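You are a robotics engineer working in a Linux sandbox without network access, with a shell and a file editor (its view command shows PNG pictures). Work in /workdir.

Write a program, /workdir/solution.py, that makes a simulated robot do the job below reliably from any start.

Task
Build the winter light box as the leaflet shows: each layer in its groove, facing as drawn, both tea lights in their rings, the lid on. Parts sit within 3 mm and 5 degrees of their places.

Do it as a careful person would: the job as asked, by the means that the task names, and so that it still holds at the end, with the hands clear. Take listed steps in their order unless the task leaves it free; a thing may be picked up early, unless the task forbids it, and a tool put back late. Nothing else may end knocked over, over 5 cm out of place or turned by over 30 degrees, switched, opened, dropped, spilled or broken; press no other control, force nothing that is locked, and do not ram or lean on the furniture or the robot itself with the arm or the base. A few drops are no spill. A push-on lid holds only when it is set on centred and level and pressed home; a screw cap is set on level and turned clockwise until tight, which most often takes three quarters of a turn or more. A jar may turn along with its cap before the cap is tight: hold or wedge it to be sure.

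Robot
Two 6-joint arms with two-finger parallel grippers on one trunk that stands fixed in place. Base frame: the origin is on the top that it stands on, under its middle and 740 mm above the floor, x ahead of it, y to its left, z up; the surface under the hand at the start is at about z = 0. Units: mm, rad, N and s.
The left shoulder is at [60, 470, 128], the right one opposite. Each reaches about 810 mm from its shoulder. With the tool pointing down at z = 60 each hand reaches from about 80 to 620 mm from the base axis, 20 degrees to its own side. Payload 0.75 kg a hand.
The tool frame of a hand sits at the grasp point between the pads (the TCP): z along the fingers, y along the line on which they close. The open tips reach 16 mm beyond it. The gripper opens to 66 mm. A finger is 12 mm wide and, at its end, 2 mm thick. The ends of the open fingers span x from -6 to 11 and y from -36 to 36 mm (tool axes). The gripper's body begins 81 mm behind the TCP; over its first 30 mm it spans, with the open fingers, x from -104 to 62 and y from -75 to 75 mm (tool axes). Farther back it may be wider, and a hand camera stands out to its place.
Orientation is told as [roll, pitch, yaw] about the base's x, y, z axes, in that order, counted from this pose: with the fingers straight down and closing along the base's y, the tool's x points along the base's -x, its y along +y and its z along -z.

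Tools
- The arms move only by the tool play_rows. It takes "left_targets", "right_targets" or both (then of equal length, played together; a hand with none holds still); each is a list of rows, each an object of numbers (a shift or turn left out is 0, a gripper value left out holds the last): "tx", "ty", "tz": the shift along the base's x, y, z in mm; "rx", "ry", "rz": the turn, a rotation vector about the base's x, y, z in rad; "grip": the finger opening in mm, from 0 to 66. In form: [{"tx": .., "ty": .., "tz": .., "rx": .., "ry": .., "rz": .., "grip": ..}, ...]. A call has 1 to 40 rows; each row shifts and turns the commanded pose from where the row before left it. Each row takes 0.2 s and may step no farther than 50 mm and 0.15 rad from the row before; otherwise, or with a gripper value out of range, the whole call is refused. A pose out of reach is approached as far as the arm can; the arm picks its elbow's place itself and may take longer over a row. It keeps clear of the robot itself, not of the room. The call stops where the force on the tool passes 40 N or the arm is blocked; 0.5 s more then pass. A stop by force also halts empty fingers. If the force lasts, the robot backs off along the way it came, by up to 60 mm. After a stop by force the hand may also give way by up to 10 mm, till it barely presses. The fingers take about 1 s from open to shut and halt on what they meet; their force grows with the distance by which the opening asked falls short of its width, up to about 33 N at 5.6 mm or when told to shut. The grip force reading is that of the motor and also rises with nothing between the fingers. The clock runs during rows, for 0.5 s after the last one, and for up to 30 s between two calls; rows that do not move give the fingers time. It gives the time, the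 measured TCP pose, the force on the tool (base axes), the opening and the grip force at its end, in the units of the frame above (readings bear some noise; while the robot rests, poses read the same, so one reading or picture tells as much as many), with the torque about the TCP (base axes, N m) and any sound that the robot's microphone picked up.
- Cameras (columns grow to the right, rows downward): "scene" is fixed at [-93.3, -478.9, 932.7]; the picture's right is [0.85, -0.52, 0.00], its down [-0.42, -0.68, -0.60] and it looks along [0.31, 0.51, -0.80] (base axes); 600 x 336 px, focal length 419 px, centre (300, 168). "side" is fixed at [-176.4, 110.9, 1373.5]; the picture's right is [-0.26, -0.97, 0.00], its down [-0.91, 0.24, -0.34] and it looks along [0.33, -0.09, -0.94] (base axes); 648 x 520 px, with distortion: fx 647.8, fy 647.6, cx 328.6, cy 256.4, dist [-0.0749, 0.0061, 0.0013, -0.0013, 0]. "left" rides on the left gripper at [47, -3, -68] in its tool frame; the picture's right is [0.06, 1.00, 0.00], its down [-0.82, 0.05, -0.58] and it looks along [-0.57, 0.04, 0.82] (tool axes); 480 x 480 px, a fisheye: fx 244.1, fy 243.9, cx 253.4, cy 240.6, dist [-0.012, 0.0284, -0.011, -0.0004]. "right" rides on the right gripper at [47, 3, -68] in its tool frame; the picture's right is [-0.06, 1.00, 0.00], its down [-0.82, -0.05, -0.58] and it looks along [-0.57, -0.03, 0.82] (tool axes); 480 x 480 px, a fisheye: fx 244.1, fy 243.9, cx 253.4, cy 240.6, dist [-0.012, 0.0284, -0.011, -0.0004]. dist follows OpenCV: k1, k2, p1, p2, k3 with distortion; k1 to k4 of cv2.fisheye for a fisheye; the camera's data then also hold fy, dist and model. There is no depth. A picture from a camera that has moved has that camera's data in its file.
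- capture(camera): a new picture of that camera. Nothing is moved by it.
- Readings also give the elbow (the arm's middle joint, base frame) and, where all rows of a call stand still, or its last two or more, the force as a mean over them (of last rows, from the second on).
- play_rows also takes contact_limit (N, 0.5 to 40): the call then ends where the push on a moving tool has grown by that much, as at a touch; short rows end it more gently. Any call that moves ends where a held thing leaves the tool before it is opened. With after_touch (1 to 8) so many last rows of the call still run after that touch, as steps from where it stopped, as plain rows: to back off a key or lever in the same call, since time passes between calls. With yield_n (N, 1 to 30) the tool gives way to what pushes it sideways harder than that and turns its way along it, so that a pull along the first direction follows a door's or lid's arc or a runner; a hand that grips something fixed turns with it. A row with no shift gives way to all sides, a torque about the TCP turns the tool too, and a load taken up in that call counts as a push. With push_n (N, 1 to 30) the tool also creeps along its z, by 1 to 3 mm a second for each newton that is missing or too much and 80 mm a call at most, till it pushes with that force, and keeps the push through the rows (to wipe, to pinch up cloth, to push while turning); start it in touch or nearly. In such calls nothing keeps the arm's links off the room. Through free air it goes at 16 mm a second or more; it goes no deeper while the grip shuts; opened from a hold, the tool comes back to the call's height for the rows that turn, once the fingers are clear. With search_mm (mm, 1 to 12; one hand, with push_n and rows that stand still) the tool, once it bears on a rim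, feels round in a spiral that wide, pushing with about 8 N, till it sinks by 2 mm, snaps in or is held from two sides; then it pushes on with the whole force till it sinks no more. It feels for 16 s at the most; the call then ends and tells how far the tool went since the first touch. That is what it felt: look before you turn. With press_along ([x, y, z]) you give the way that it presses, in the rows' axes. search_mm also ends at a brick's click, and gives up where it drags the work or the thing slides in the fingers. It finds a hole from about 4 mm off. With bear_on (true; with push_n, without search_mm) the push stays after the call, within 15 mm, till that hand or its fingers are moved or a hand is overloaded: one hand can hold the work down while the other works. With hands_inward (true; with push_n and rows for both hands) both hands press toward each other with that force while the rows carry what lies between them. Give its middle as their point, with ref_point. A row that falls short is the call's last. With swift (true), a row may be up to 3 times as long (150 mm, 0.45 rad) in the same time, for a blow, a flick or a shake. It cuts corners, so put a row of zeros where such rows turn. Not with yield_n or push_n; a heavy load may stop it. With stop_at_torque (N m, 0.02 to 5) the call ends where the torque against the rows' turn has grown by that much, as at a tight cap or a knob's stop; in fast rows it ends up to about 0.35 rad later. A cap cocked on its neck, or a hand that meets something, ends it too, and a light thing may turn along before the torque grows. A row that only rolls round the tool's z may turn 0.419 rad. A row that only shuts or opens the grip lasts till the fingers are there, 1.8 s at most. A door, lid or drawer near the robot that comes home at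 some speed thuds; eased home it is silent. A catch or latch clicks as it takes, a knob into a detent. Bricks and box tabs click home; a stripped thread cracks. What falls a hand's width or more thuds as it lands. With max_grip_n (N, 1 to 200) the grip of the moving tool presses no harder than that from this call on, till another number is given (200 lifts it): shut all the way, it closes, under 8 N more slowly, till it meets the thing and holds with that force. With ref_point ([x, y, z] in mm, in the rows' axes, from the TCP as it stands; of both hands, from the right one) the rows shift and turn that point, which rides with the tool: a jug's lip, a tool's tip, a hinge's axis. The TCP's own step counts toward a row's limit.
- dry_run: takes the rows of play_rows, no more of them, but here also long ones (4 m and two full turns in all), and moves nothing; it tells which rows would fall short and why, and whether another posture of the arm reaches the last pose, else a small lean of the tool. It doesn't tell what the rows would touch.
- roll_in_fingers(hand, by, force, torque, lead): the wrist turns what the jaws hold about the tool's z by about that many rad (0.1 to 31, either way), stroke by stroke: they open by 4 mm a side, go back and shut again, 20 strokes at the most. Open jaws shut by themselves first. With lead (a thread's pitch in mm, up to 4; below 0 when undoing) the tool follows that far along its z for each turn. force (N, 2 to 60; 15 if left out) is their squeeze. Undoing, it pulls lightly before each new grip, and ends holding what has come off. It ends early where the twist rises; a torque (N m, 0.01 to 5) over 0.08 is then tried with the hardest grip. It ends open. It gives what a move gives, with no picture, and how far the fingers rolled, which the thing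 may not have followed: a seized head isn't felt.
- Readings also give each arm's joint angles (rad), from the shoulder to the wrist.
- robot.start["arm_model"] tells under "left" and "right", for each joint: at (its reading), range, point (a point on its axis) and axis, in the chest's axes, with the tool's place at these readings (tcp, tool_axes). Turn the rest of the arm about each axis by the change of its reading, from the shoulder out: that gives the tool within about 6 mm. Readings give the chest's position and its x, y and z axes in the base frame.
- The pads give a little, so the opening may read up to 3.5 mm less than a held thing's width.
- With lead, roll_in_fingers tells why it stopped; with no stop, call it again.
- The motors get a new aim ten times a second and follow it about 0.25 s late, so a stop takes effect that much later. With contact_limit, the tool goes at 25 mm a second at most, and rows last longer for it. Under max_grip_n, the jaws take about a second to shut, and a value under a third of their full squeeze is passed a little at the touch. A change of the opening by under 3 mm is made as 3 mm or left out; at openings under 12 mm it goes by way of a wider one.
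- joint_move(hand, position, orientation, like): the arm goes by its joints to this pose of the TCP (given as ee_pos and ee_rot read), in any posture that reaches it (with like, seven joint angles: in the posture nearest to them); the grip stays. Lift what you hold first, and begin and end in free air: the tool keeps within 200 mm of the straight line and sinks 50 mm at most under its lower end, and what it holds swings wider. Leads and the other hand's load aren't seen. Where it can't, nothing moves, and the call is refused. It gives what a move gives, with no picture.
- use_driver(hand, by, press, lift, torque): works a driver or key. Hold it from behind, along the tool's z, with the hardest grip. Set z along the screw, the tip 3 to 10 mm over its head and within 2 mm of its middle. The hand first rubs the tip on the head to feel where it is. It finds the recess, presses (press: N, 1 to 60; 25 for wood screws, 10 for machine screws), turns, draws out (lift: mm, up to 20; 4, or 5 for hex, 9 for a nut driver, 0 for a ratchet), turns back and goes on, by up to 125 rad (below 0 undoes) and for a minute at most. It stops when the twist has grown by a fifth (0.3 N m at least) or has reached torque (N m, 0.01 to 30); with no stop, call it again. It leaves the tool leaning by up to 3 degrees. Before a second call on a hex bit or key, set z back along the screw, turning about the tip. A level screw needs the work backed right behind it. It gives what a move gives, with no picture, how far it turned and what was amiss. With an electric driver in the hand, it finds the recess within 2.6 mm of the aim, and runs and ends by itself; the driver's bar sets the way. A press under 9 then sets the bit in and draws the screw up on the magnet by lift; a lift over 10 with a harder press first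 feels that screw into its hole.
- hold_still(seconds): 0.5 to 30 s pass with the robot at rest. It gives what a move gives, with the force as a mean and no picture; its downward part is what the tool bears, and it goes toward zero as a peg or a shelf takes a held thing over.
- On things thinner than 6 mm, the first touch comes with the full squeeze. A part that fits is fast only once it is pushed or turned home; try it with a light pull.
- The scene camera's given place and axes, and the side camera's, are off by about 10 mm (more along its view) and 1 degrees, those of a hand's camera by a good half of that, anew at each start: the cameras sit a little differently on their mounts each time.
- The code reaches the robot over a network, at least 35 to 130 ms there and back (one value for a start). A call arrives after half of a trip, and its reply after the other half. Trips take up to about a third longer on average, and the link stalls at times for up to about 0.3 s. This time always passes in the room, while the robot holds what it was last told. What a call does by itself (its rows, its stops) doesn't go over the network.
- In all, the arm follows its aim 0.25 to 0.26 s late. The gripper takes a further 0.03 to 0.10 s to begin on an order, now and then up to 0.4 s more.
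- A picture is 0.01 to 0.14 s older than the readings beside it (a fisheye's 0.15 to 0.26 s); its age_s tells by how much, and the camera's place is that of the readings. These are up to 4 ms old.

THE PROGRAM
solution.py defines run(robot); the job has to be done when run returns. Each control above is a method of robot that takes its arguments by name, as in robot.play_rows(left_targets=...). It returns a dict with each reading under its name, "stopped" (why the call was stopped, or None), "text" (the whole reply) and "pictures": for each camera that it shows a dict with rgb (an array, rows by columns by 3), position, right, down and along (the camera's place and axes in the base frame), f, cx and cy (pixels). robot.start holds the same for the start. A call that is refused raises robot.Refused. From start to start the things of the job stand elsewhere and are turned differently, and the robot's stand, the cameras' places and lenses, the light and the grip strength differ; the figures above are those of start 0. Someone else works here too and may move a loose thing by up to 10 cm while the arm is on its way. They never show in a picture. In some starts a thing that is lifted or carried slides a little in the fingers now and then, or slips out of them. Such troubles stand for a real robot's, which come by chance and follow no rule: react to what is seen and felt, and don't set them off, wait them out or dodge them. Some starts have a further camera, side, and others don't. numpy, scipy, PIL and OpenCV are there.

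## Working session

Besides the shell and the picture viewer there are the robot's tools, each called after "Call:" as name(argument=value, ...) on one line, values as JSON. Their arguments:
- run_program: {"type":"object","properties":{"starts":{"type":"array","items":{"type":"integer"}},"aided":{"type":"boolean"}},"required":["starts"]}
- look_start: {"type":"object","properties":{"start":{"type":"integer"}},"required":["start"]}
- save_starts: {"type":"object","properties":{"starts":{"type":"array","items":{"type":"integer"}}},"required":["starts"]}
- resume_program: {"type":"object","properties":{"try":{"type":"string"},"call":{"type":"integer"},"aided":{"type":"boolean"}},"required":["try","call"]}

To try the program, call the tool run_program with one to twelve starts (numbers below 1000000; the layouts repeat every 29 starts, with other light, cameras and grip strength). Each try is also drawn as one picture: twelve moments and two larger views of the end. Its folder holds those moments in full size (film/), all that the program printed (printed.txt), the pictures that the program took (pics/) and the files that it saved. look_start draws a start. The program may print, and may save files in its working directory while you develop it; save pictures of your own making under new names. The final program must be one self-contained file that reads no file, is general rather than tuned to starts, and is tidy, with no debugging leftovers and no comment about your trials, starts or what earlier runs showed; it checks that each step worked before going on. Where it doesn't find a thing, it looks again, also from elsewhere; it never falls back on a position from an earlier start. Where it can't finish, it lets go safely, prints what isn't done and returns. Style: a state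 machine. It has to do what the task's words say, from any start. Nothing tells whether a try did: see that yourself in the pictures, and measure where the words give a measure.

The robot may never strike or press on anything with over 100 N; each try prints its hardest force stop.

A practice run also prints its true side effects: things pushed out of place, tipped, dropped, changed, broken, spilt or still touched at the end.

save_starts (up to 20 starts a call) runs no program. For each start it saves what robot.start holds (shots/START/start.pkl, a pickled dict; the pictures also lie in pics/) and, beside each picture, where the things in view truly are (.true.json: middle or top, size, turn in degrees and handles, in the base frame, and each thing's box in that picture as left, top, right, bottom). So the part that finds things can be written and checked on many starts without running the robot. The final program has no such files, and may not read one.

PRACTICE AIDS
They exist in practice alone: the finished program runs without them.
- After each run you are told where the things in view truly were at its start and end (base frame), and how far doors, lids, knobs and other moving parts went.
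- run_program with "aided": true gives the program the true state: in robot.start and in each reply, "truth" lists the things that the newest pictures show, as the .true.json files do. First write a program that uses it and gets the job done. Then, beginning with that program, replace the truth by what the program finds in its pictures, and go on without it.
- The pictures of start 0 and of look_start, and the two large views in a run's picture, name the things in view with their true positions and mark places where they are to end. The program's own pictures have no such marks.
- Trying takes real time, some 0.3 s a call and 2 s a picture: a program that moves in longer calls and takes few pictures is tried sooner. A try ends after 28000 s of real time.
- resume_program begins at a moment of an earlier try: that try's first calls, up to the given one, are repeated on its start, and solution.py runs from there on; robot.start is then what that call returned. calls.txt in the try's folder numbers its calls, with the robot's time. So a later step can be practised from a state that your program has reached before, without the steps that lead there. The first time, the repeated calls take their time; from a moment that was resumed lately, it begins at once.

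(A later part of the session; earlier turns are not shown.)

```bash
cd /workdir && wc -l src/*.py devtail.py && cat src/70_scene.py
```

```text
   31 src/00_head.py
   84 src/10_geometry.py
   54 src/15_arm_model.py
  116 src/20_camera.py
  251 src/30_fit.py
  133 src/40_shapes.py
  222 src/50_arm.py
  185 src/60_parts.py
  176 src/70_scene.py
  182 src/75_plan.py
  265 src/80_machine.py
   85 devtail.py
 1784 total
# ---------------------------------------------------------------------------
# What stands where
# ---------------------------------------------------------------------------
CERTAIN, SURE, LIKELY = 0.68, 0.56, 0.4
BARE_BOARD = grid((-95, -40, 125, 178), range(-300, 301, 20), [BOARD_TOP + 0.1])


class Scene:
    """The poses of the kit, the case, the parts and the hands, kept up to date from pictures."""
    CASE_DOUBT = spread((1.5, 1.5, 0.1), (0.12, 0.12, 0.8))
    TURNS = np.radians(np.arange(-30, 31, 6))

    def __init__(self, arms):
        self.arms = arms
        self.kit = Node(None, shape=KIT)
        self.case = Node(np.eye(4), self.CASE_DOUBT, CASE, parent=self.kit)
        self.leaflet = Node(LEAFLET_POSE, shape=LEAFLET, parent=self.kit)
        self.walls = Node(np.eye(4), shape=WALLS, parent=self.kit)
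        self.trunk = Node(np.eye(4), shape=TRUNK)
        self.lights = [Light("left tea light", RINGS[0]), Light("right tea light", RINGS[1])]
        self.layers = [Layer(colour, x) for colour, x in zip(LAYER_ORDER, GROOVES)]
        self.lid = Lid()
        self.parts = self.lights + self.layers + [self.lid]
        self.eyes, self.seen = [], []

    def things(self):
        return [] if self.kit.T is None else [self.kit, self.case] + [p for p in self.parts if p.T is not None]

    def blockers(self, hand):
        """All that may stand in the view of this hand's camera."""
        return self.things() + [n for arm in self.arms if arm.hand is not hand for n in arm.limbs(arm.posture)]

    def sightings(self, eyes, things):
        blockers = [self.blockers(eye.parent) for eye in eyes]
        return [Sighting(eye, thing, others) for eye, others in zip(eyes, blockers) for thing in things]

    def fit(self, node, doubt, eyes, things):
        """Fits one pose, the others held fixed, and returns how well the pictures bear it out."""
        node.cov, prior = doubt, [node.T]
        search(node, self.sightings(eyes, things))
        refine([node], self.sightings(eyes, things), prior, (2.5, 1.5, 1.0))
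        sightings = self.sightings(eyes, things)
        refine([node], sightings, prior, (1.0, 0.7))
        return support(sightings, things)

    def hand_in_kit(self, eye, read):
        """A hand's pose in the kit's frame, from its picture and its pose as it is read."""
        places = grid(np.arange(90, 451, 10), np.arange(-250, 251, 10), self.TURNS, [0])
        eye.parent.T, best, found = read, SURE, None
        for self.kit.T in list(sweep(eye, KIT, places, [], 10)):
            eye.parent.T = read
            share = self.fit(eye.parent, spread(12, 2.5), [eye], [self.kit, self.case])
            if share > best:
                best, found = share, inverse(self.kit.T) @ eye.parent.T
            if best >= CERTAIN:
                break
        self.kit.T = None
        if found is None:
            raise Setback("the kit is not found")
        return found

    def locate_kit(self):
        """Finds the kit afresh in a picture of each hand. The hands' places then tell where it stands."""
        self.eyes = eyes = [arm.eye() for arm in self.arms]
        read = [arm.posture.tool for arm in self.arms]
        in_kit = [self.hand_in_kit(eye, hand) for eye, hand in zip(eyes, read)]
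        (a, b), (c, d) = ([complex(*T[:2, 3]) for T in hands] for hands in (read, in_kit))
        yaw = np.angle((a - b) / (c - d))
        origin = (a + b - np.exp(1j * yaw) * (c + d)) / 2
        self.kit.T = flat_pose(origin.real, origin.imag, yaw)
        for arm, eye, T in zip(self.arms, eyes, in_kit):
            arm.calibration, arm.hand.T = Calibration(), self.kit.T @ T
            arm.calibration.learn(arm.posture, arm.hand.T, spread(1, 0.2))
            keep, uv = in_view(eye, self.kit, BARE_BOARD, self.blockers(arm.hand))
            if keep.sum() > 20:
                arm.balance(eye.picture.usual_colour(uv[keep]), BOARD_RGB)

    def locate_case(self):
        """Finds the case in the last pictures after it has been moved; returns whether it was found."""
        before = self.case.T
        places = grid(np.arange(-130, 131, 6), np.arange(-130, 131, 6), self.TURNS, [0])
        places[:, :3] += (*self.case.world[:2, 3], yaw_of(self.case.world))
        for T in [T for eye in self.eyes for T in sweep(eye, CASE, places, [], 2)]:
            self.case.T = inverse(self.kit.T) @ T
            if self.fit(self.case, 16 * self.CASE_DOUBT, self.eyes, [self.case]) >= SURE:
                return True
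        self.case.T = before
        return False

    def gone(self, things, sightings, points):
        """Whether so many points of these things should show, and too few of them do."""
        return sum(len(s.hit) for s in sightings if s.thing in things) >= points and support(sightings, things) < LIKELY

    def look(self, arms, part=None, doubt=None):
        """Takes a picture with each of these arms and fits their hands, the case and the part.

        Returns the share of the part's edges that were seen where they now are thought to be."""
        self.eyes = eyes = [arm.eye() for arm in arms]
        steady = [t for t in self.things() if t is not part and self.kit in t.chain()]
        self.case.T = flat_pose(*self.case.T[:2, 3], yaw_of(self.case.T))
        priors = {node: node.T for node in [arm.hand for arm in arms] + [self.case]}

        def polish(things, widths):
            self.case.cov, self.seen = self.CASE_DOUBT, self.sightings(eyes, things)
            return refine(list(priors), self.seen, list(priors.values()), widths)

        for eye in eyes:
            search(eye.parent, self.sightings([eye], steady))
        search(self.case, self.sightings(eyes, [t for t in steady if self.case in t.chain()]), FINE_SEARCH)
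        polish(steady, (2.5, 1.5, 1.0))
        if self.gone([self.case], self.seen, 80) and self.locate_case():
            priors[self.case] = self.case.T
        if part:
            priors[part], fits = part.T, []
            for wider in (1, 12):
                part.T = priors[part]
                fits.append((self.fit(part, wider * doubt, eyes, [part]) - 0.1 * len(fits), part.T, part.cov))
                if fits[-1][0] >= SURE:
                    break
            _, part.T, part.cov = max(fits, key=lambda fit: fit[0])
        cov = polish(steady + [part] * bool(part), (1.3, 1.0, 0.7, 0.7))
        for i, (arm, eye) in enumerate(zip(arms, eyes)):
            if self.gone(steady, [s for s in self.seen if s.camera is eye], 80):
                for node, T in priors.items():
                    node.T = T
                raise Setback(f"the {arm.name} camera does not show the kit where it should be")
            arm.calibration.learn(arm.posture, arm.hand.T, cov[6 * i:6 * i + 6, 6 * i:6 * i + 6])
        return support(self.seen, [part])

    def look_at(self, arms, part):
        """Looks at a loose part; returns whether it is still about where it was."""
        if part.come_to_rest():
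            self.look(arms)
        else:
            self.look(arms, part, part.doubt)
        return support(self.seen, [part]) >= LIKELY

    def colour_of(self, part, points, colours):
        """Which of the colours these points of a part have in the last pictures."""
        tints = []
        for eye in self.eyes:
            keep, uv = in_view(eye, part, points, self.blockers(eye.parent))
            tints.extend(eye.picture.lookup(eye.picture.tints, uv[keep]))
        return max(colours, key=lambda c: likeness(np.array(tints), c).mean()) if len(tints) >= 5 else None

    def find(self, part):
        """Looks for a loose part in the last pictures; returns whether it was found."""
        part.T, part.parent = None, self.kit
        taken = [p.world[:3, 3] for p in self.parts if p.T is not None and type(p) is type(part)]
        for T in [T for eye in self.eyes for T in part.places(self, eye)] + [self.case.world @ part.seat]:
            part.T = inverse(self.kit.T) @ T
            if (all(math.dist(T[:3, 3], p) > 20 for p in taken)
                    and self.fit(part, part.doubt, self.eyes, [part]) >= CERTAIN and part.has_colour(self)
                    and all(math.dist(part.world[:3, 3], p) > 30 for p in taken)):
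                part.come_to_rest()
                return True
        part.T = None
        return False

    def find_loose_parts(self):
        """Looks for the parts whose place is not known, or which the last pictures show to be gone."""
        for part in self.parts:
            if part.T is None or part.parent is self.kit and self.gone([part], self.seen, 60):
                self.find(part)

    def pair_lights(self):
        """Gives the left ring to the loose light that stands farther left."""
        left, right = self.lights
        if all(light.T is not None and light.parent is self.kit for light in self.lights) and left.T[1, 3] < right.T[1, 3]:
            left.T, right.T = right.T, left.T

    def seated(self, part):
        """Whether the part is in its seat; from then on it goes with the case."""
        if part.T is not None and part.parent is self.kit and part.sits_at(self.case.world @ part.seat):
            part.T, part.parent = part.seat, self.case
        return part.parent is self.case
```

```bash
cd /workdir && cat src/00_head.py src/10_geometry.py src/30_fit.py && cat t36.py looks.py
```

```text
"""Builds the winter light box: two tea lights, seven layers and the lid.

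The hand cameras do all the measuring. Wire models of the kit are fitted to their pictures,
which tells where the hands, the case and the held part are. One hand works while the other
watches from the side. A state machine (class Builder) takes each part through the same steps.

Lengths are in mm. The kit's frame and the case's frame have their origin on the table under
the middle of the case, with x toward the leaflet.
"""
import math
from collections import Counter
from contextlib import suppress
from enum import Enum, auto

import cv2
import numpy as np
from scipy.linalg import block_diag
from scipy.spatial.transform import Rotation

BOARD_TOP, CASE_FLOOR, RING_TOP, CASE_TOP = 6.0, 13.4, 18.5, 107.0
SEAT_LEVEL = 14.0
STANDS = [(3, 200), (53, 200), (103, 200), (153, 200), (53, -200), (103, -200), (153, -200)]
GROOVES = [7.0 - 13 * i for i in range(7)]
GROOVE_WIDTH = 3.8
RINGS = [(54.0, 34.0), (54.0, -34.0)]
LAYER_ORDER = ["blue", "purple", "teal", "green", "brown", "white", "red"]
LID_SEAT = (-32.0, 0.0, 97.0)


class Setback(Exception):
    """A step did not work out."""
# ---------------------------------------------------------------------------
# Poses
# ---------------------------------------------------------------------------
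X, Y, Z = np.eye(3)
TOOL_DOWN = np.diag([-1.0, 1.0, -1.0])


def turn(vector):
    return cv2.Rodrigues(np.asarray(vector, float))[0]


def turn_vector(matrix):
    return Rotation.from_matrix(matrix).as_rotvec()


def pose(position=(0, 0, 0), axes=np.eye(3)):
    T = np.eye(4)
    T[:3, :3], T[:3, 3] = axes, position
    return T


def flat_pose(x, y, yaw, z=0.0):
    return pose((x, y, z), turn(Z * yaw))


def inverse(T):
    return pose(-T[:3, :3].T @ T[:3, 3], T[:3, :3].T)


def apply(T, points):
    return np.asarray(points, float) @ T[:3, :3].T + T[:3, 3]


def nudged(T, delta):
    """T shifted and turned in its own axes."""
    return T @ pose(delta[:3], turn(delta[3:]))


def offset(T0, T1):
    """The delta with nudged(T0, delta) == T1."""
    D = inverse(T0) @ T1
    return np.r_[D[:3, 3], turn_vector(D[:3, :3])]


def yaw_of(T):
    return math.atan2(T[1, 0], T[0, 0])


def tilt_of(T):
    return math.acos(min(1.0, T[2, 2]))


def wrap(angle, period=2 * math.pi):
    return (angle + period / 2) % period - period / 2


def spread(shift, degrees):
    """Covariance of a pose delta from its standard deviations in mm and degrees."""
    return np.diag(np.r_[np.broadcast_to(shift, 3), np.radians(np.broadcast_to(degrees, 3))] ** 2)


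def about(point, axes, cov):
    """A covariance given about a point and for other axes, told for the pose that they belong to."""
    carry = np.block([[axes, np.cross(point, axes.T).T], [np.zeros((3, 3)), axes]])
    return carry @ cov @ carry.T


def unit(v):
    return v / (np.linalg.norm(v, axis=-1, keepdims=True) + 1e-12)


def effort(T0, T1):
    """The size of a move in mm, with a turn counted as the way of a point 250 mm out."""
    delta = offset(T0, T1)
    return max(np.linalg.norm(delta[:3]), 250 * np.linalg.norm(delta[3:]))


def raised(T, height):
    return pose(Z * height) @ T


def tool_axes(yaw, tilt):
    """The tool facing `yaw` degrees from ahead, its fingers `tilt` degrees forward from straight down."""
    return turn(Z * math.radians(yaw)) @ turn(Y * math.radians(-tilt)) @ TOOL_DOWN
# ---------------------------------------------------------------------------
# Fitting wire models to pictures
# ---------------------------------------------------------------------------
class Shape:
    """Points along a thing's edges, boxes that stand for its bulk, and patches of known colour."""

    def __init__(self):
        self.points, self.tangents = np.zeros((0, 3)), np.zeros((0, 3))
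        self.faces = np.zeros((0, 2, 3))
        self.boxes = np.zeros((0, 2, 3))
        self.rounds, self.patches = [], []

    def add(self, points, tangents, faces=0.0):
        self.points = np.vstack([self.points, points])
        self.tangents = np.vstack([self.tangents, np.broadcast_to(tangents, (len(points), 3))])
        self.faces = np.vstack([self.faces, np.broadcast_to(faces, (len(points), 2, 3))])

    def line(self, a, b, step, faces=0.0):
        """A straight edge; faces are the normals of the two faces at it, each times its width."""
        a, b = np.array(a, float), np.array(b, float)
        count = max(1, round(math.dist(a, b) / step))
        self.add(a + np.outer((np.arange(count) + 0.5) / count, b - a), unit(b - a), faces)

    def path(self, corners, step):
        for a, b in zip(corners, corners[1:]):
            self.line(a, b, step)

    def circle(self, centre, radius, count):
        a = np.arange(count) * 2 * np.pi / count
        self.add(centre + radius * np.c_[np.cos(a), np.sin(a), 0 * a], np.c_[-np.sin(a), np.cos(a), 0 * a])

    def box(self, a, b):
        self.boxes = np.vstack([self.boxes, [[np.minimum(a, b), np.maximum(a, b)]]])

    def block(self, a, b, step):
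        """A box with its twelve edges."""
        self.box(a, b)
        middle, half = np.add(a, b) / 2, np.diag(np.abs(np.subtract(b, a)) / 2)
        for along, u, v in (np.roll(half, k, 0) for k in range(3)):
            for i, j in ((1, 1), (1, -1), (-1, 1), (-1, -1)):
                faces = 2 * np.array([i * unit(u) * v.sum(), j * unit(v) * u.sum()])
                self.line(middle + i * u + j * v - along, middle + i * u + j * v + along, step, faces)

    def turned(self, profile, count):
        """A convex body about the z axis, from (radius, height) pairs; only its outline shows."""
        a = np.arange(72) * 2 * np.pi / 72
        self.rounds.append((np.vstack([np.c_[r * np.cos(a), r * np.sin(a), z + 0 * a] for r, z in profile]), count))

    def patch(self, points, colour, weight):
        """Points that have this colour or, with a negative weight, that do not."""
        self.patches.append((np.array(points, float), colour, weight))

    def edges_from(self, eye):
        """The edge points, and their directions, that can be told apart from this place."""
        back = eye - self.points
        widths = np.einsum("nij,nj->ni", self.faces, back) / (back * back).sum(1, keepdims=True)
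        keep = (widths.min(1) <= 0) & (widths.max(1) >= 0) | (widths.min(1) > 0.012)
        points, tangents = [self.points[keep]], [self.tangents[keep]]
        for vertices, count in self.rounds:
            rays = unit(vertices - eye)
            ahead = unit(rays.mean(0))
            right = unit(np.cross(ahead, (0.36, 0.48, 0.8)))
            flat = rays @ np.c_[right, np.cross(ahead, right)] / np.maximum(rays @ ahead, 0.02)[:, None]
            ring = vertices[cv2.convexHull((1000 * flat).astype(np.float32), returnPoints=False).ravel()]
            sides = np.roll(ring, -1, 0) - ring
            lengths = np.linalg.norm(sides, axis=1)
            ends = np.cumsum(lengths)
            at = (np.arange(count) + 0.5) / count * ends[-1]
            side = np.searchsorted(ends, at)
            tangents.append(unit(sides)[side])
            points.append(ring[side] + tangents[-1] * (at - ends[side] + lengths[side])[:, None])
        return np.vstack(points), np.vstack(tangents)

    def hides(self, eye, points, margin):
        """Which of the points lie behind this shape (all in its own axes)."""
        if not len(self.boxes):
            return np.zeros(len(points), bool)
        ray = points - eye
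        ray = 1 / np.where(np.abs(ray) < 1e-9, 1e-9, ray)
        low = (self.boxes[:, 0] - margin - eye) * ray[:, None]
        high = (self.boxes[:, 1] + margin - eye) * ray[:, None]
        enter, leave = np.minimum(low, high).max(2), np.maximum(low, high).min(2)
        return ((enter < leave) & (enter < 1) & (leave > 0)).any(1)


class Node:
    """A pose to be estimated, of a thing (with a shape) or of a camera (with a picture).

    It is given relative to its parent node, or to the base frame if it has none."""

    def __init__(self, T, cov=None, shape=None, picture=None, parent=None):
        self.T, self.cov, self.shape, self.picture, self.parent = T, cov, shape, picture, parent

    @property
    def world(self):
        return self.T if self.parent is None else self.parent.world @ self.T

    def chain(self):
        return [self] + (self.parent.chain() if self.parent else [])


def point_slopes(node, world_points):
    """How points that ride on a node move with that node's delta, in base axes."""
    T = node.world
    R, arm = T[:3, :3], world_points - T[:3, 3]
    return np.concatenate([np.broadcast_to(R, (len(arm), 3, 3)),
                           np.cross(R.T[None], arm[:, None]).transpose(0, 2, 1)], 2)


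def in_view(camera, thing, points, others):
    """Which points of a thing (in its own axes) the camera can see, and their pixels."""
    eye = camera.world[:3, 3]
    uv = camera.picture.project(apply(inverse(camera.world) @ thing.world, points))
    keep = camera.picture.sees(uv)
    for other in [thing] + [o for o in others if o is not thing]:
        if keep.any():
            into = inverse(other.world)
            keep[keep] = ~other.shape.hides(apply(into, eye), apply(into @ thing.world, points[keep]), -0.15)
    return keep, uv


class Sighting:
    """The edge points of one thing that one camera should see."""

    def __init__(self, camera, thing, others=()):
        self.camera, self.thing = camera, thing
        eye = apply(inverse(thing.world), camera.world[:3, 3])
        points, tangents = thing.shape.edges_from(eye)
        keep, uv = in_view(camera, thing, points, others)
        keep = np.flatnonzero(keep & (np.linalg.norm(np.cross(tangents, unit(points - eye)), axis=1) > 0.15))
        keep = keep[np.unique(uv[keep] // 3 @ (1, 1000), return_index=True)[1]]
        self.points, self.tangents = points[keep], tangents[keep]
        self.hit = np.zeros(len(keep), bool)

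    def linearise(self, free):
        """Pixels, edge normals and the pixels' slopes for the deltas of the free nodes."""
        view = inverse(self.camera.world)
        world = apply(self.thing.world, self.points)
        uv, slope = self.camera.picture.project_slope(apply(view, world))
        slope = slope @ view[:3, :3]
        along = unit(np.einsum("nij,nj->ni", slope, self.tangents @ self.thing.world[:3, :3].T))
        J = np.zeros((len(uv), 2, 6 * len(free)))
        for i, node in enumerate(free):
            sign = (node in self.thing.chain()) - (node in self.camera.chain())
            if sign:
                J[:, :, 6 * i:6 * i + 6] = sign * slope @ point_slopes(node, world)
        return uv, along[:, ::-1] * [-1, 1], J


def sweep(camera, shape, places, others, count):
    """Roughest fit: the few flat poses (x, y, yaw, z) at which the shape's colours match best."""
    picture, view = camera.picture, inverse(camera.world)
    for other in others:
        into = inverse(other.world)
        places = places[~other.shape.hides(apply(into, camera.world[:3, 3]), apply(into, places[:, [0, 1, 3]] + 15 * Z), 0)]
    x, y, yaw, z = places.T
    cos, sin, score = np.cos(yaw), np.sin(yaw), np.zeros(len(places))
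    for points, colour, weight in shape.patches:
        match = (likeness(picture.tints, colour) - 0.3) * picture.usable * weight / len(points)
        for a, b, c in points:
            score += picture.lookup(match, picture.project(apply(view, np.c_[x + a * cos - b * sin, y + a * sin + b * cos, z + c])))
    for _ in range(count if len(places) else 0):
        best = score.argmax()
        if score[best] < 0.1:
            break
        yield flat_pose(*places[best])
        score[np.hypot(x - x[best], y - y[best]) + np.abs(yaw - yaw[best]) * shape.points.max() / 2 < 30] = 0


def grid(*axes):
    return np.stack(np.meshgrid(*axes), -1).reshape(-1, len(axes)).astype(float)


WIDE_SEARCH, FINE_SEARCH = ((6, 1200), (3, 600), (1.5, 400)), ((3, 300), (1.5, 200))


def search(node, sightings, rounds=WIDE_SEARCH):
    """Coarse fit: tries poses of one node from its prior and moves it to the best one."""
    sightings = [s for s in sightings if len(s.points)]
    if not sightings:
        return
    rng = np.random.default_rng(0)
    root = np.linalg.cholesky(node.cov + 1e-12 * np.eye(6))
    parts = []
    for s in sightings:
        uv, normal, J = s.linearise([node])
        pick = rng.permutation(len(uv))[:max(40, 500 * len(uv) // sum(len(k.points) for k in sightings))]
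        bins = np.rint(np.arctan2(normal[:, 1], normal[:, 0]) / np.pi * Picture.BINS).astype(int) % Picture.BINS
        parts.append((s.camera.picture, uv[pick], bins[pick], J[pick] @ root))
    seeds, width = np.zeros((1, 6)), 1.1
    for blur, count in rounds:
        for _ in range(3):
            tries = np.vstack([seeds, seeds[rng.integers(len(seeds), size=count)] + width * rng.normal(size=(count, 6))])
            score, total = 0.0, 0
            for picture, uv, bins, J in parts:
                at = uv + (tries @ J.reshape(-1, 6).T).reshape(len(tries), -1, 2)
                u = np.clip(at[..., 0] + 0.5, 0, picture.width - 1).astype(int)
                v = np.clip(at[..., 1] + 0.5, 0, picture.height - 1).astype(int)
                score, total = score + picture.edge_maps(blur)[v, u, bins].sum(1), total + len(uv)
            score = score / total - 0.0015 * (tries ** 2).sum(1)
            seeds, width = tries[np.argsort(-score)[:25]], width * 0.68
    node.T = nudged(node.T, root @ seeds[0])


def refine(free, sightings, priors=None, widths=(3.0, 2.0, 1.3, 0.9, 0.7, 0.7)):
    """Fine fit: pulls the models' edges onto the pictures' edges.

    Moves the free nodes and returns their covariance. Each sighting's `hit` then tells which of
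    its points lie on an edge."""
    priors = priors or [n.T for n in free]
    stiffness = block_diag(*[np.linalg.inv(n.cov + 1e-12 * np.eye(6)) for n in free])
    information = stiffness
    sightings = [s for s in sightings if len(s.points)]
    for width in widths:
        rows, found, worth = [], [], []
        for s in sightings:
            uv, normal, J = s.linearise(free)
            steps, strength, colour = s.camera.picture.profiles(uv, normal, math.ceil(2.5 * width + 1))
            before, here, after = strength[:, :-2], strength[:, 1:-1], strength[:, 2:]
            contrast = here / (colour[:, 1:-1].mean(2) + 25)
            peak = (here > before) & (here >= after) & (before > 0) & (after > 0)
            found.append(steps[1:-1] + 0.25 * (before - after) / np.minimum(before - 2 * here + after, -1e-6))
            worth.append(peak * contrast ** 2 / (contrast ** 2 + 0.07 ** 2))
            rows.append(np.einsum("ni,nij->nj", normal, J))
        if not rows:
            break
        A, found, worth = np.vstack(rows), np.vstack(found), np.vstack(worth)
        away = np.concatenate([offset(p, n.T) for p, n in zip(priors, free)])
        delta = np.zeros(len(away))
        for _ in range(5):
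            gap = np.where(worth > 0, found - (A @ delta)[:, None], 0)
            share = worth * np.exp(-0.5 * (gap / width) ** 2)
            share /= share.sum(1, keepdims=True) + 0.15
            weight = share.sum(1) / (2.0 * width) ** 2
            pull = (share * gap).sum(1) / (2.0 * width) ** 2
            information = stiffness + (A.T * weight) @ A
            delta += np.linalg.solve(information, A.T @ pull - stiffness @ (away + delta))
        for i, node in enumerate(free):
            node.T = nudged(node.T, delta[6 * i:6 * i + 6])
        first = 0
        for s in sightings:
            part = slice(first, first + len(s.points))
            s.hit = (worth[part] * (np.abs(gap[part]) < 0.9)).max(1) > 0.3
            first = part.stop
    return np.linalg.inv(information)


def support(sightings, things):
    """The share of these things' edge points that were found in the pictures."""
    hits = [s.hit for s in sightings if s.thing in things]
    return sum(h.sum() for h in hits) / max(sum(map(len, hits)), 25)
from looks import *
for run in sys.argv[1:]:
    for c,setup in cases(run):
        if c['part'] is None or not 2<=c['part']<=8 or c['parts'][c['part']][1] not in('left','right'): continue
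        sc,arms,part,doubt=setup();prior=part.T
        try: s0=sc.look(arms,part,doubt)
        except Setback: continue
        def bot(T): return apply(inverse(prior)@T,[[0,63,-46],[0,-63,-46],[0,0,46]])[:,0]
        out=f'{run} {c["n"]} {part.name[:2]} {"".join(a.name[0] for a in arms)} {bot(part.T).round(1)} {s0:.2f} |'
        T0=part.T;sq=part.squared();seen=[]
        for tilt in (0,-1,1):
            part.T=sq@pose(40*Z)@pose(axes=turn(Y*math.radians(tilt)))@pose(-40*Z);part.cov=doubt
            refine([part],sc.sightings(sc.eyes,[part]),[prior],(1.5,1.0))
            S=sc.sightings(sc.eyes,[part]);refine([part],S,[prior],(1.0,0.7))
            out+=f' {bot(part.T).round(1)} {support(S,[part]):.2f}/{sum(s.hit.sum() for s in S)}'
        print(out,flush=True)
"""re-runs saved looks with the current src"""
from dev import *
from replay import load,decode
class Stub:
    def __init__(s,start): s.start=start
def cases(run):
    d,start,log=load(run);stub=Stub(start)
    arms=[Arm(stub,n) for n in ('left','right')];arms[0].partner,arms[1].partner=arms[1],arms[0];sc=Scene(arms)
    for c in pickle.load(open('looks/'+run.replace('/','_')+'.pkl','rb')):
        if c['n']+len(c['who'])>len(log) or log[c['n']][0]!='capture': continue
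        def setup(c=c):
            for a,s in zip(arms,c['arms']):
                a.posture=Posture(a.side,s['q']);a.opening=s['opening'];a.hand.T=s['T'];a.mount=s['mount'];a.gains=s['gains'];a.held=None
                a.calibration.doubt=lambda p,s=s:s['cov'];a.calibration.learn=lambda *k:None
            sc.kit.T,sc.case.T=c['kit'],c['case'];P={'kit':sc.kit,'case':sc.case,None:None,'left':arms[0].hand,'right':arms[1].hand}
            for p,(T,t) in zip(sc.parts,c['parts']):
                p.T,p.parent=T,P[t]
                if t in ('left','right'): arms[t=='right'].held=p
            caps=iter(log[c['n']:c['n']+2]);stub.capture=lambda **k:decode(next(caps)[2])
            return sc,[arms[w=='right'] for w in c['who']],None if c['part'] is None else sc.parts[c['part']],c['doubt']
        yield c,setup
RUNS=['22/%d'%s for s in (1118,1107,1113,1127,1115,1110,1103,1128,1120,1119)]
```

```bash
cd /workdir && cat src/60_parts.py src/80_machine.py
```

```text
# ---------------------------------------------------------------------------
# The parts: how each kind is held and how it goes into its place
# ---------------------------------------------------------------------------
PINCH = np.array([2.5, 0.0, 12.0])
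TABLE_X, TABLE_Y = (0, 560), (-600, 600)


def grasp_at(point, yaw, tilt):
    """The tool's pose, in a part's frame, that has the point between the ends of the pads."""
    axes = tool_axes(yaw, tilt)
    return pose(point - axes @ PINCH, axes)


class Stage:
    """A pose relative to the seat, and by how much the part may lie beside it (x, y) or above it (z).

    In a guided stage the seat leads the part, so only the hand is watched."""

    def __init__(self, T, within, guided=False):
        self.T, self.within, self.guided = T, np.array(within, float), guided
        self.snag = 7.0 if guided else max(3.3, within[2] + 1)

    def allows(self, miss):
        return bool(np.all(miss < self.within) and np.all(-miss < self.within * (1, 1, 2)))


class Way:
    """The way to a seat: over it, near it, lined up just short of touching, then in by stages."""

    def __init__(self, over, near, lined_up, *stages):
        self.over, self.near, self.lined_up, self.stages = over, near, lined_up, stages


class Part(Node):
    """A thing to be put into the case. `T` is None while its place is not known."""

    def __init__(self, name, shape, seat):
        super().__init__(None, shape=shape)
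        self.name, self.seat = name, pose(seat)

    def miss(self, target):
        """How far the marked points are from where they lie at the target pose, in its axes."""
        return apply(inverse(target) @ self.world, self.marks) - self.marks

    def fills(self, opening):
        """Whether shut fingers that read this opening hold the part."""
        return self.widths[0] < opening < self.widths[1]

    def come_to_rest(self):
        """Takes the pose that a holder gives it, and returns whether it is in one."""
        return False

    def squared(self):
        """Its pose in the hand once the pads have centred it and squared it up."""
        axis = self.T[:3, self.main_axis]
        R = turn(np.cross(axis, unit(axis * self.free_ways)))
        return pose((R @ (self.T[:3, 3] - PINCH) + PINCH) * (1, 0, 1), R @ self.T[:3, :3])

    def doubt_in_hand(self):
        tool = inverse(self.T)
        return about(apply(tool, PINCH), tool[:3, :3], self.play_in_hand)


class RoundPart(Part):
    """A part that stands on any flat spot and is taken from above by something round."""
    main_axis, free_ways, room = 2, (1, 0, 1), 7.0
    play_in_hand = spread((2.5, 0.5, 2.5), (2, 3, 2))
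    stopovers = [pose(place) for place in grid((-45, 135), range(-160, 161, 80), [BOARD_TOP])]

    def places(self, scene, eye):
        """Where it may be, judging by the colours in a picture."""
        places = grid(np.arange(*TABLE_X, self.search_step), np.arange(*TABLE_Y, self.search_step),
                      np.radians(self.search_turns), [BOARD_TOP / 2])
        return sweep(eye, self.shape, places, scene.blockers(eye.parent) + [scene.leaflet], 4)

    def has_colour(self, scene):
        return scene.colour_of(self, self.shape.patches[0][0], [self.colour, "board", "wood"]) == self.colour

    def way_down(self):
        return Way(pose(self.lift * Z), pose(20 * Z), Stage(pose(8 * Z), (4, 4, 4)), Stage(pose(), (4, 4, 2)))


class Light(RoundPart):
    colour, marks = "white", np.zeros((1, 3))
    search_step, search_turns = 4, [0]
    widths, open_width, release_width, squeeze = (32.0, 40.0), 54.0, 47.0, 12
    hover, lift, turns = 45.0, 45.0, range(-180, 180, 15)
    doubt = spread((4, 4, 3), (7, 7, 0.01))

    def __init__(self, name, ring):
        super().__init__(name, LIGHT, (*ring, SEAT_LEVEL))

    def grasps(self, side):
        return [(grasp_at(13.5 * Z, yaw, tilt), 0.06 * abs(tilt))
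                for yaw in range(-180, 180, 15) for tilt in (-12, 0, 12, 22, 32)]

    def way_in(self, side):
        return Way(pose(105 * Z), pose(24 * Z), Stage(pose(7.5 * Z), (0.9, 0.9, 1.8)), Stage(pose(0.3 * Z), (2, 2, 1.6)))

    def sits_at(self, seat):
        error = inverse(seat) @ self.world
        return np.hypot(*error[:2, 3]) < 2.2 and -5 < error[2, 3] < 1.8 and tilt_of(error) < math.radians(4)


class Lid(RoundPart):
    colour, marks = "scarlet", grid((-50, 50), (-72, 72), [0])
    search_step, search_turns = 8, range(0, 180, 15)
    widths, open_width, release_width, squeeze = (15.0, 24.0), 46.0, 40.0, 200
    hover, lift, turns = 42.0, 40.0, (0, 180)
    doubt = spread((4, 4, 3), (3, 3, 5))

    def __init__(self):
        super().__init__("lid", LID, LID_SEAT)

    def grasps(self, side):
        return [(grasp_at(23.5 * Z, yaw, tilt), 0.06 * abs(tilt - 10))
                for yaw in range(-180, 180, 15) for tilt in (0, 10, 20, 30, 40)]

    def way_in(self, side):
        """One corner of the rim goes over the case first and is drawn against it; then the lid levels out."""
        def at(out, depth, slant):
            corner = np.array([48.8, 70.8, 0])
            axes = turn(np.radians([-2.8, 4.1, 0]) * slant)
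            return pose(corner + (out, out, CASE_TOP - LID_SEAT[2] - depth) - axes @ corner, axes)

        return Way(at(1.5, -32, 1), at(1.5, -16, 1), Stage(at(1.7, -3.5, 1), (1.5, 1.5, 2.5)),
                   Stage(at(1.7, 5, 1), (2.5, 2.5, 1.8)), Stage(at(-1.3, 5, 1), (1.4, 1.4, 2)),
                   Stage(at(-2.2, 6, 0), (3, 3, 2.5)), Stage(pose(-0.5 * Z), (2, 2, 2)))

    def sits_at(self, seat):
        return min(np.abs(self.miss(seat @ flat_pose(0, 0, yaw))).max() for yaw in (0, math.pi)) < 2.2


class Layer(Part):
    main_axis, free_ways, room = 0, (0, 1, 0), 1.0
    play_in_hand = spread((2.5, 0.3, 2.5), (0.5, 3, 0.5))
    stopovers = []
    marks = np.array([[0.0, 63.0, -46.0], [0.0, -63.0, -46.0], [0.0, 0.0, 20.0]])
    widths, open_width, release_width, squeeze = (EMPTY, 5.0), 32.0, 8.0, 200
    hover, lift, turns = 36.0, 112.0, (0,)
    doubt = about(-40 * Z, np.eye(3), spread((0.6, 2.5, 1.0), (0.7, 2, 0.6)))

    def __init__(self, colour, groove):
        super().__init__(colour + " layer", LAYER, (groove, 0, SEAT_LEVEL + 46))
        self.colour = colour

    def places(self, scene, eye):
        return [scene.kit.T @ pose((x, y, BOARD_TOP + 46)) for x, y in STANDS]

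    def has_colour(self, scene):
        return scene.colour_of(self, grid([0], range(-58, 59, 4), [46]), LAYER_ORDER + ["board"]) == self.colour

    def grasps(self, side):
        return [(grasp_at(np.array([0, out * side, 38]), -90 * side, tilt), 0.1 * abs(tilt - 28) + 0.12 * out)
                for tilt in (10, 20, 28, 36, 44) for out in (14, 22, 30)]

    def way_in(self, side):
        """The near corner goes first and finds its groove, then the far one; then the layer levels out."""
        def at(out, depth, slant):
            corner = np.array([0, 63 * side, -46])
            place = corner + (0, (out - 63) * side, CASE_TOP - SEAT_LEVEL - depth)
            axes = turn(X * math.radians(-slant * side))
            return pose(place - axes @ corner, axes)

        return Way(at(62, -26, 4), at(62, -13, 4), Stage(at(62, -3.5, 4), (1.3, 1.5, 2.2)),
                   Stage(at(63.2, 5.5, 4), (1.4, 1.3, 2.2)), Stage(at(63.6, 15, 3), (2, 2.2, 2.5)),
                   *[Stage(at(63, depth, 0), (4, 4, high), guided=True) for depth, high in ((30, 4), (62, 4), (88.5, 2))])

    def way_down(self):
        """Back into a stand."""
        return Way(pose(self.lift * Z), pose(32 * Z), Stage(pose(20 * Z), (0.7, 3, 2)), Stage(pose(Z), (2, 4, 2.5)))

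    def sits_at(self, seat):
        """The grooves leave it no way to lie lower than its seat, and little to lie to one side."""
        miss = self.miss(seat)
        return np.abs(miss[:, 0]).max() < 2.5 and np.abs(miss[:, 1]).max() < 5 and miss[:, 2].max() < 2.5

    def come_to_rest(self):
        """A stand holds the layer upright; returns whether it is in one."""
        for x, y in STANDS:
            upright = pose((x, self.T[1, 3], BOARD_TOP + 46))
            if abs(self.T[1, 3] - y) < 30 and np.abs(offset(upright, self.T) / (6, 1, 4, 0.1, 0.15, 0.1)).max() < 1:
                self.T = upright
                return True
        return False
# ---------------------------------------------------------------------------
# The state machine
# ---------------------------------------------------------------------------
class State(Enum):
    SURVEY = auto()
    CHOOSE = auto()
    SEEK = auto()
    APPROACH = auto()
    GRASP = auto()
    CARRY = auto()
    ALIGN = auto()
    INSERT = auto()
    RELEASE = auto()
    CHECK = auto()
    INSPECT = auto()
    RECOVER = auto()
    GIVE_UP = auto()
    DONE = auto()


# Where the left hand looks from, as x, y, z and yaw; the right hand mirrors them.
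LOOKOUTS = [(200, 250, 290, -90), (250, 200, 300, 0), (360, 260, 290, -120), (230, 150, 270, -60), (380, 400, 290, -30)]
SETBACKS_PER_PART, SETBACKS_PER_GRASP = 20, 6


def lookout(arm, index):
    x, y, z, yaw = LOOKOUTS[index % len(LOOKOUTS)]
    return pose((x, y * arm.side, z), tool_axes(yaw * arm.side, 0))


class Builder:
    """Takes the parts in the leaflet's order; each state's method returns the next state."""

    def __init__(self, robot):
        left, right = self.arms = [Arm(robot, "left"), Arm(robot, "right")]
        left.partner, right.partner = right, left
        self.scene = Scene(self.arms)
        self.planner = Planner(self.scene)
        self.troubles = (Setback, robot.Refused, ValueError, cv2.error)
        self.setbacks = Counter()
        self.part = self.plan = self.origin = None
        self.lookers, self.failed_plans = [], []

    def run(self):
        state = State.SURVEY
        while state is not State.DONE:
            try:
                state = getattr(self, state.name.lower())()
            except self.troubles as trouble:
                print(f"Setback in {state.name}: {trouble}")
                self.setbacks[self.part] += 1
                state = State.RECOVER if self.setbacks[self.part] < SETBACKS_PER_PART else State.GIVE_UP

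    def survey(self):
        """Both hands look down on the table and find the kit and its parts."""
        for arm in self.arms:
            self.planner.travel(arm, lookout(arm, self.setbacks[None]))
            arm.find_mount()
        self.scene.locate_kit()
        self.scene.look(self.arms)
        self.scene.find_loose_parts()
        self.scene.pair_lights()
        return State.CHOOSE

    def choose(self):
        """Picks the first part that is not in its seat."""
        part = next((part for part in self.scene.parts if not self.scene.seated(part)), None)
        if part is not self.part:
            self.part, self.failed_plans = part, []
        self.plan = None
        if part is None:
            return State.INSPECT
        return State.SEEK if part.T is None else State.APPROACH

    def seek(self):
        """Looks for the part from one lookout after another."""
        for index in range(len(LOOKOUTS)):
            for arm in self.arms:
                with suppress(Setback):
                    self.planner.travel(arm, lookout(arm, index))
                    arm.grip(WIDE_OPEN)
                    self.scene.look([arm])
                    if self.scene.find(self.part):
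                        return State.CHOOSE
        print(f"The {self.part.name} is not to be found.")
        return State.GIVE_UP

    def approach(self):
        """Chooses a grasp and brings the open fingers down around the part, looking on the way."""
        part, scene = self.part, self.scene
        self.plan = self.planner.plan(part, self.failed_plans)
        arm, grasp = self.plan.arm, self.plan.grasp
        self.planner.park(arm.partner)
        arm.grip(self.plan.opening)
        self.planner.travel(arm, raised(part.world @ grasp, part.hover))
        for height, leeway, within in ((14, 12, 4.0), (0, 6, 1.3)):
            expected = part.world
            if not scene.look_at([arm], part) or not part.has_colour(scene):
                scene.find(part)
            if part.T is None or np.abs(part.miss(expected)).max() > leeway:
                raise Setback(f"the {part.name} is not where it was")
            if scene.seated(part):
                return State.CHOOSE
            arm.settle(raised(part.world @ grasp, height), within)
        return State.GRASP

    def grasp(self):
        """Shuts the fingers, lifts the part and sees how it lies in them."""
        part, arm = self.part, self.plan.arm
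        arm.shut(part.squeeze)
        if not part.fills(arm.opening):
            raise Setback(f"the fingers missed the {part.name}")
        self.origin = part.T
        part.T, part.parent, arm.held = inverse(arm.hand.T) @ part.world, arm.hand, part
        arm.rise(part.lift)
        self.lookers = [arm]
        self.watch()
        self.scene.find_loose_parts()
        return State.CARRY

    def carry(self):
        """Brings the part over its seat, and the other hand to where it can watch."""
        arm, way = self.plan.arm, self.plan.way
        self.lookers = [arm]
        self.planner.travel(arm, self.tool_for(way.over))
        self.watch()
        if np.abs(self.miss(way.over)).max() > 12:
            raise Setback(f"the {self.part.name} is not over its seat")
        arm.glide(self.tool_for(way.near))
        places = self.planner.watch_poses(arm, [self.tool_for(T) for T in (way.over, way.near, np.eye(4))])
        if places:
            self.planner.travel(arm.partner, *places)
            arm.partner.grip(WIDE_OPEN)
            self.lookers.append(arm.partner)
        self.watch()
        return State.ALIGN

    def align(self):
        """Corrects until the part hangs squarely just short of its seat."""
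        if not any(self.step_to(self.plan.way.lined_up) for _ in range(12)):
            raise Setback(f"the {self.part.name} does not line up")
        return State.INSERT

    def insert(self):
        """Lowers the part stage by stage; it has snagged if it stays too high."""
        for stage in self.plan.way.stages:
            for _ in range(4):
                if self.step_to(stage):
                    break
                if self.miss(stage.T)[:, 2].max() > stage.snag:
                    raise Setback(f"the {self.part.name} has snagged")
        return State.RELEASE

    def release(self):
        """Opens the fingers a little and draws them straight up."""
        part, arm = self.part, self.plan.arm
        arm.grip(part.release_width)
        self.let_go(inverse(self.scene.kit.T) @ self.plan.target(np.eye(4)))
        arm.rise(14, GENTLE)
        arm.rise(part.hover - 14)
        return State.CHECK

    def check(self):
        """Looks, from two heights if need be, whether the part has stayed where it was put."""
        part, scene = self.part, self.scene
        put = part.T
        for height in (0, 25):
            self.plan.arm.rise(height)
            part.T = put
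            seen = scene.look_at(self.lookers, part)
            if seen and (self.plan.frame is scene.kit or scene.seated(part)):
                return State.CHOOSE
        if not seen:
            scene.find(part)
        raise Setback(f"the {part.name} does not sit right")

    def inspect(self):
        """With the hands clear, looks whether all that can be seen is still in its seat."""
        for arm in self.arms:
            self.planner.park(arm)
        for arm in self.arms:
            self.planner.travel(arm, lookout(arm, 0))
            arm.grip(WIDE_OPEN)
        self.scene.look(self.arms)
        for part in self.scene.parts:
            if self.scene.gone([part], self.scene.seen, 40) and not (self.scene.find(part) and self.scene.seated(part)):
                raise Setback(f"the {part.name} has left its seat")
        print("The light box is built.")
        return State.DONE

    def recover(self):
        """Gets the working hand clear and goes on from the step that suits what it holds."""
        part, plan = self.part, self.plan
        if plan and plan.arm.held and plan.arm.opening < EMPTY:
            self.let_go(None)
        if plan and plan.arm.held:
            plan.setbacks += 1
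            if plan.setbacks > 2 * SETBACKS_PER_GRASP:
                return State.GIVE_UP
            plan.arm.rise(-self.miss(plan.way.near)[:, 2].min())
            if plan.setbacks == SETBACKS_PER_GRASP:
                self.failed_plans.append(plan)
                plan.frame, plan.seat, plan.way = self.scene.kit, self.origin, part.way_down()
            return State.ALIGN if len(self.lookers) == 2 and plan.setbacks % 3 else State.CARRY
        if plan:
            self.plan = None
            self.failed_plans.append(plan)
            if plan.arm.opening < part.release_width - 1:
                plan.arm.grip(plan.opening)
            plan.arm.rise(part.hover)
        return State.SURVEY if self.scene.kit.T is None or self.setbacks[part] % 8 == 0 else State.CHOOSE

    def give_up(self):
        """Sets down what is held where it came from, gets the hands clear and tells what is left."""
        part = self.part
        for arm in self.arms:
            if arm.held:
                with suppress(*self.troubles):
                    self.planner.travel(arm, raised(self.scene.kit.T @ self.origin @ inverse(part.T), part.lift))
                with suppress(*self.troubles):
                    lowest = apply(part.world, part.marks)[:, 2].min()
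                    arm.glide(raised(arm.hand.T, BOARD_TOP - lowest), GENTLE, contact_limit=8)
                with suppress(*self.troubles):
                    arm.grip(part.release_width)
                    self.let_go(None)
                    arm.rise(part.hover)
            with suppress(*self.troubles):
                self.planner.park(arm)
        left = [part.name for part in self.scene.parts if part.parent is not self.scene.case]
        print("Not done:", ", ".join(left) or "the last look at the box")
        return State.DONE

    def tool_for(self, T):
        """The tool's pose that holds the part at this pose relative to its seat."""
        return self.plan.target(T) @ inverse(self.part.T)

    def miss(self, T):
        return self.part.miss(self.plan.target(T))

    def let_go(self, T):
        """Notes that the part is out of the hand, at this pose in the kit's frame."""
        self.part.T, self.part.parent, self.plan.arm.held = T, self.scene.kit, None

    def watch(self, guided=False):
        """Measures how the part lies in the hand, and where the hand is."""
        part = self.part
        if self.plan.arm.opening < EMPTY:
            raise Setback(f"the {part.name} has slipped out")
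        if guided:
            self.scene.look(self.lookers)
            return
        part.T = before = part.squared()
        if self.scene.look(self.lookers, part, part.doubt_in_hand()) < LIKELY:
            part.T = before
            raise Setback(f"the {part.name} is not seen in the fingers")

    def step_to(self, stage):
        """Moves the part toward a stage; returns whether the pictures then show it there."""
        self.plan.arm.glide(self.tool_for(stage.T), GENTLE)
        self.watch(stage.guided)
        return stage.allows(self.miss(stage.T))


def run(robot):
    Builder(robot).run()
```

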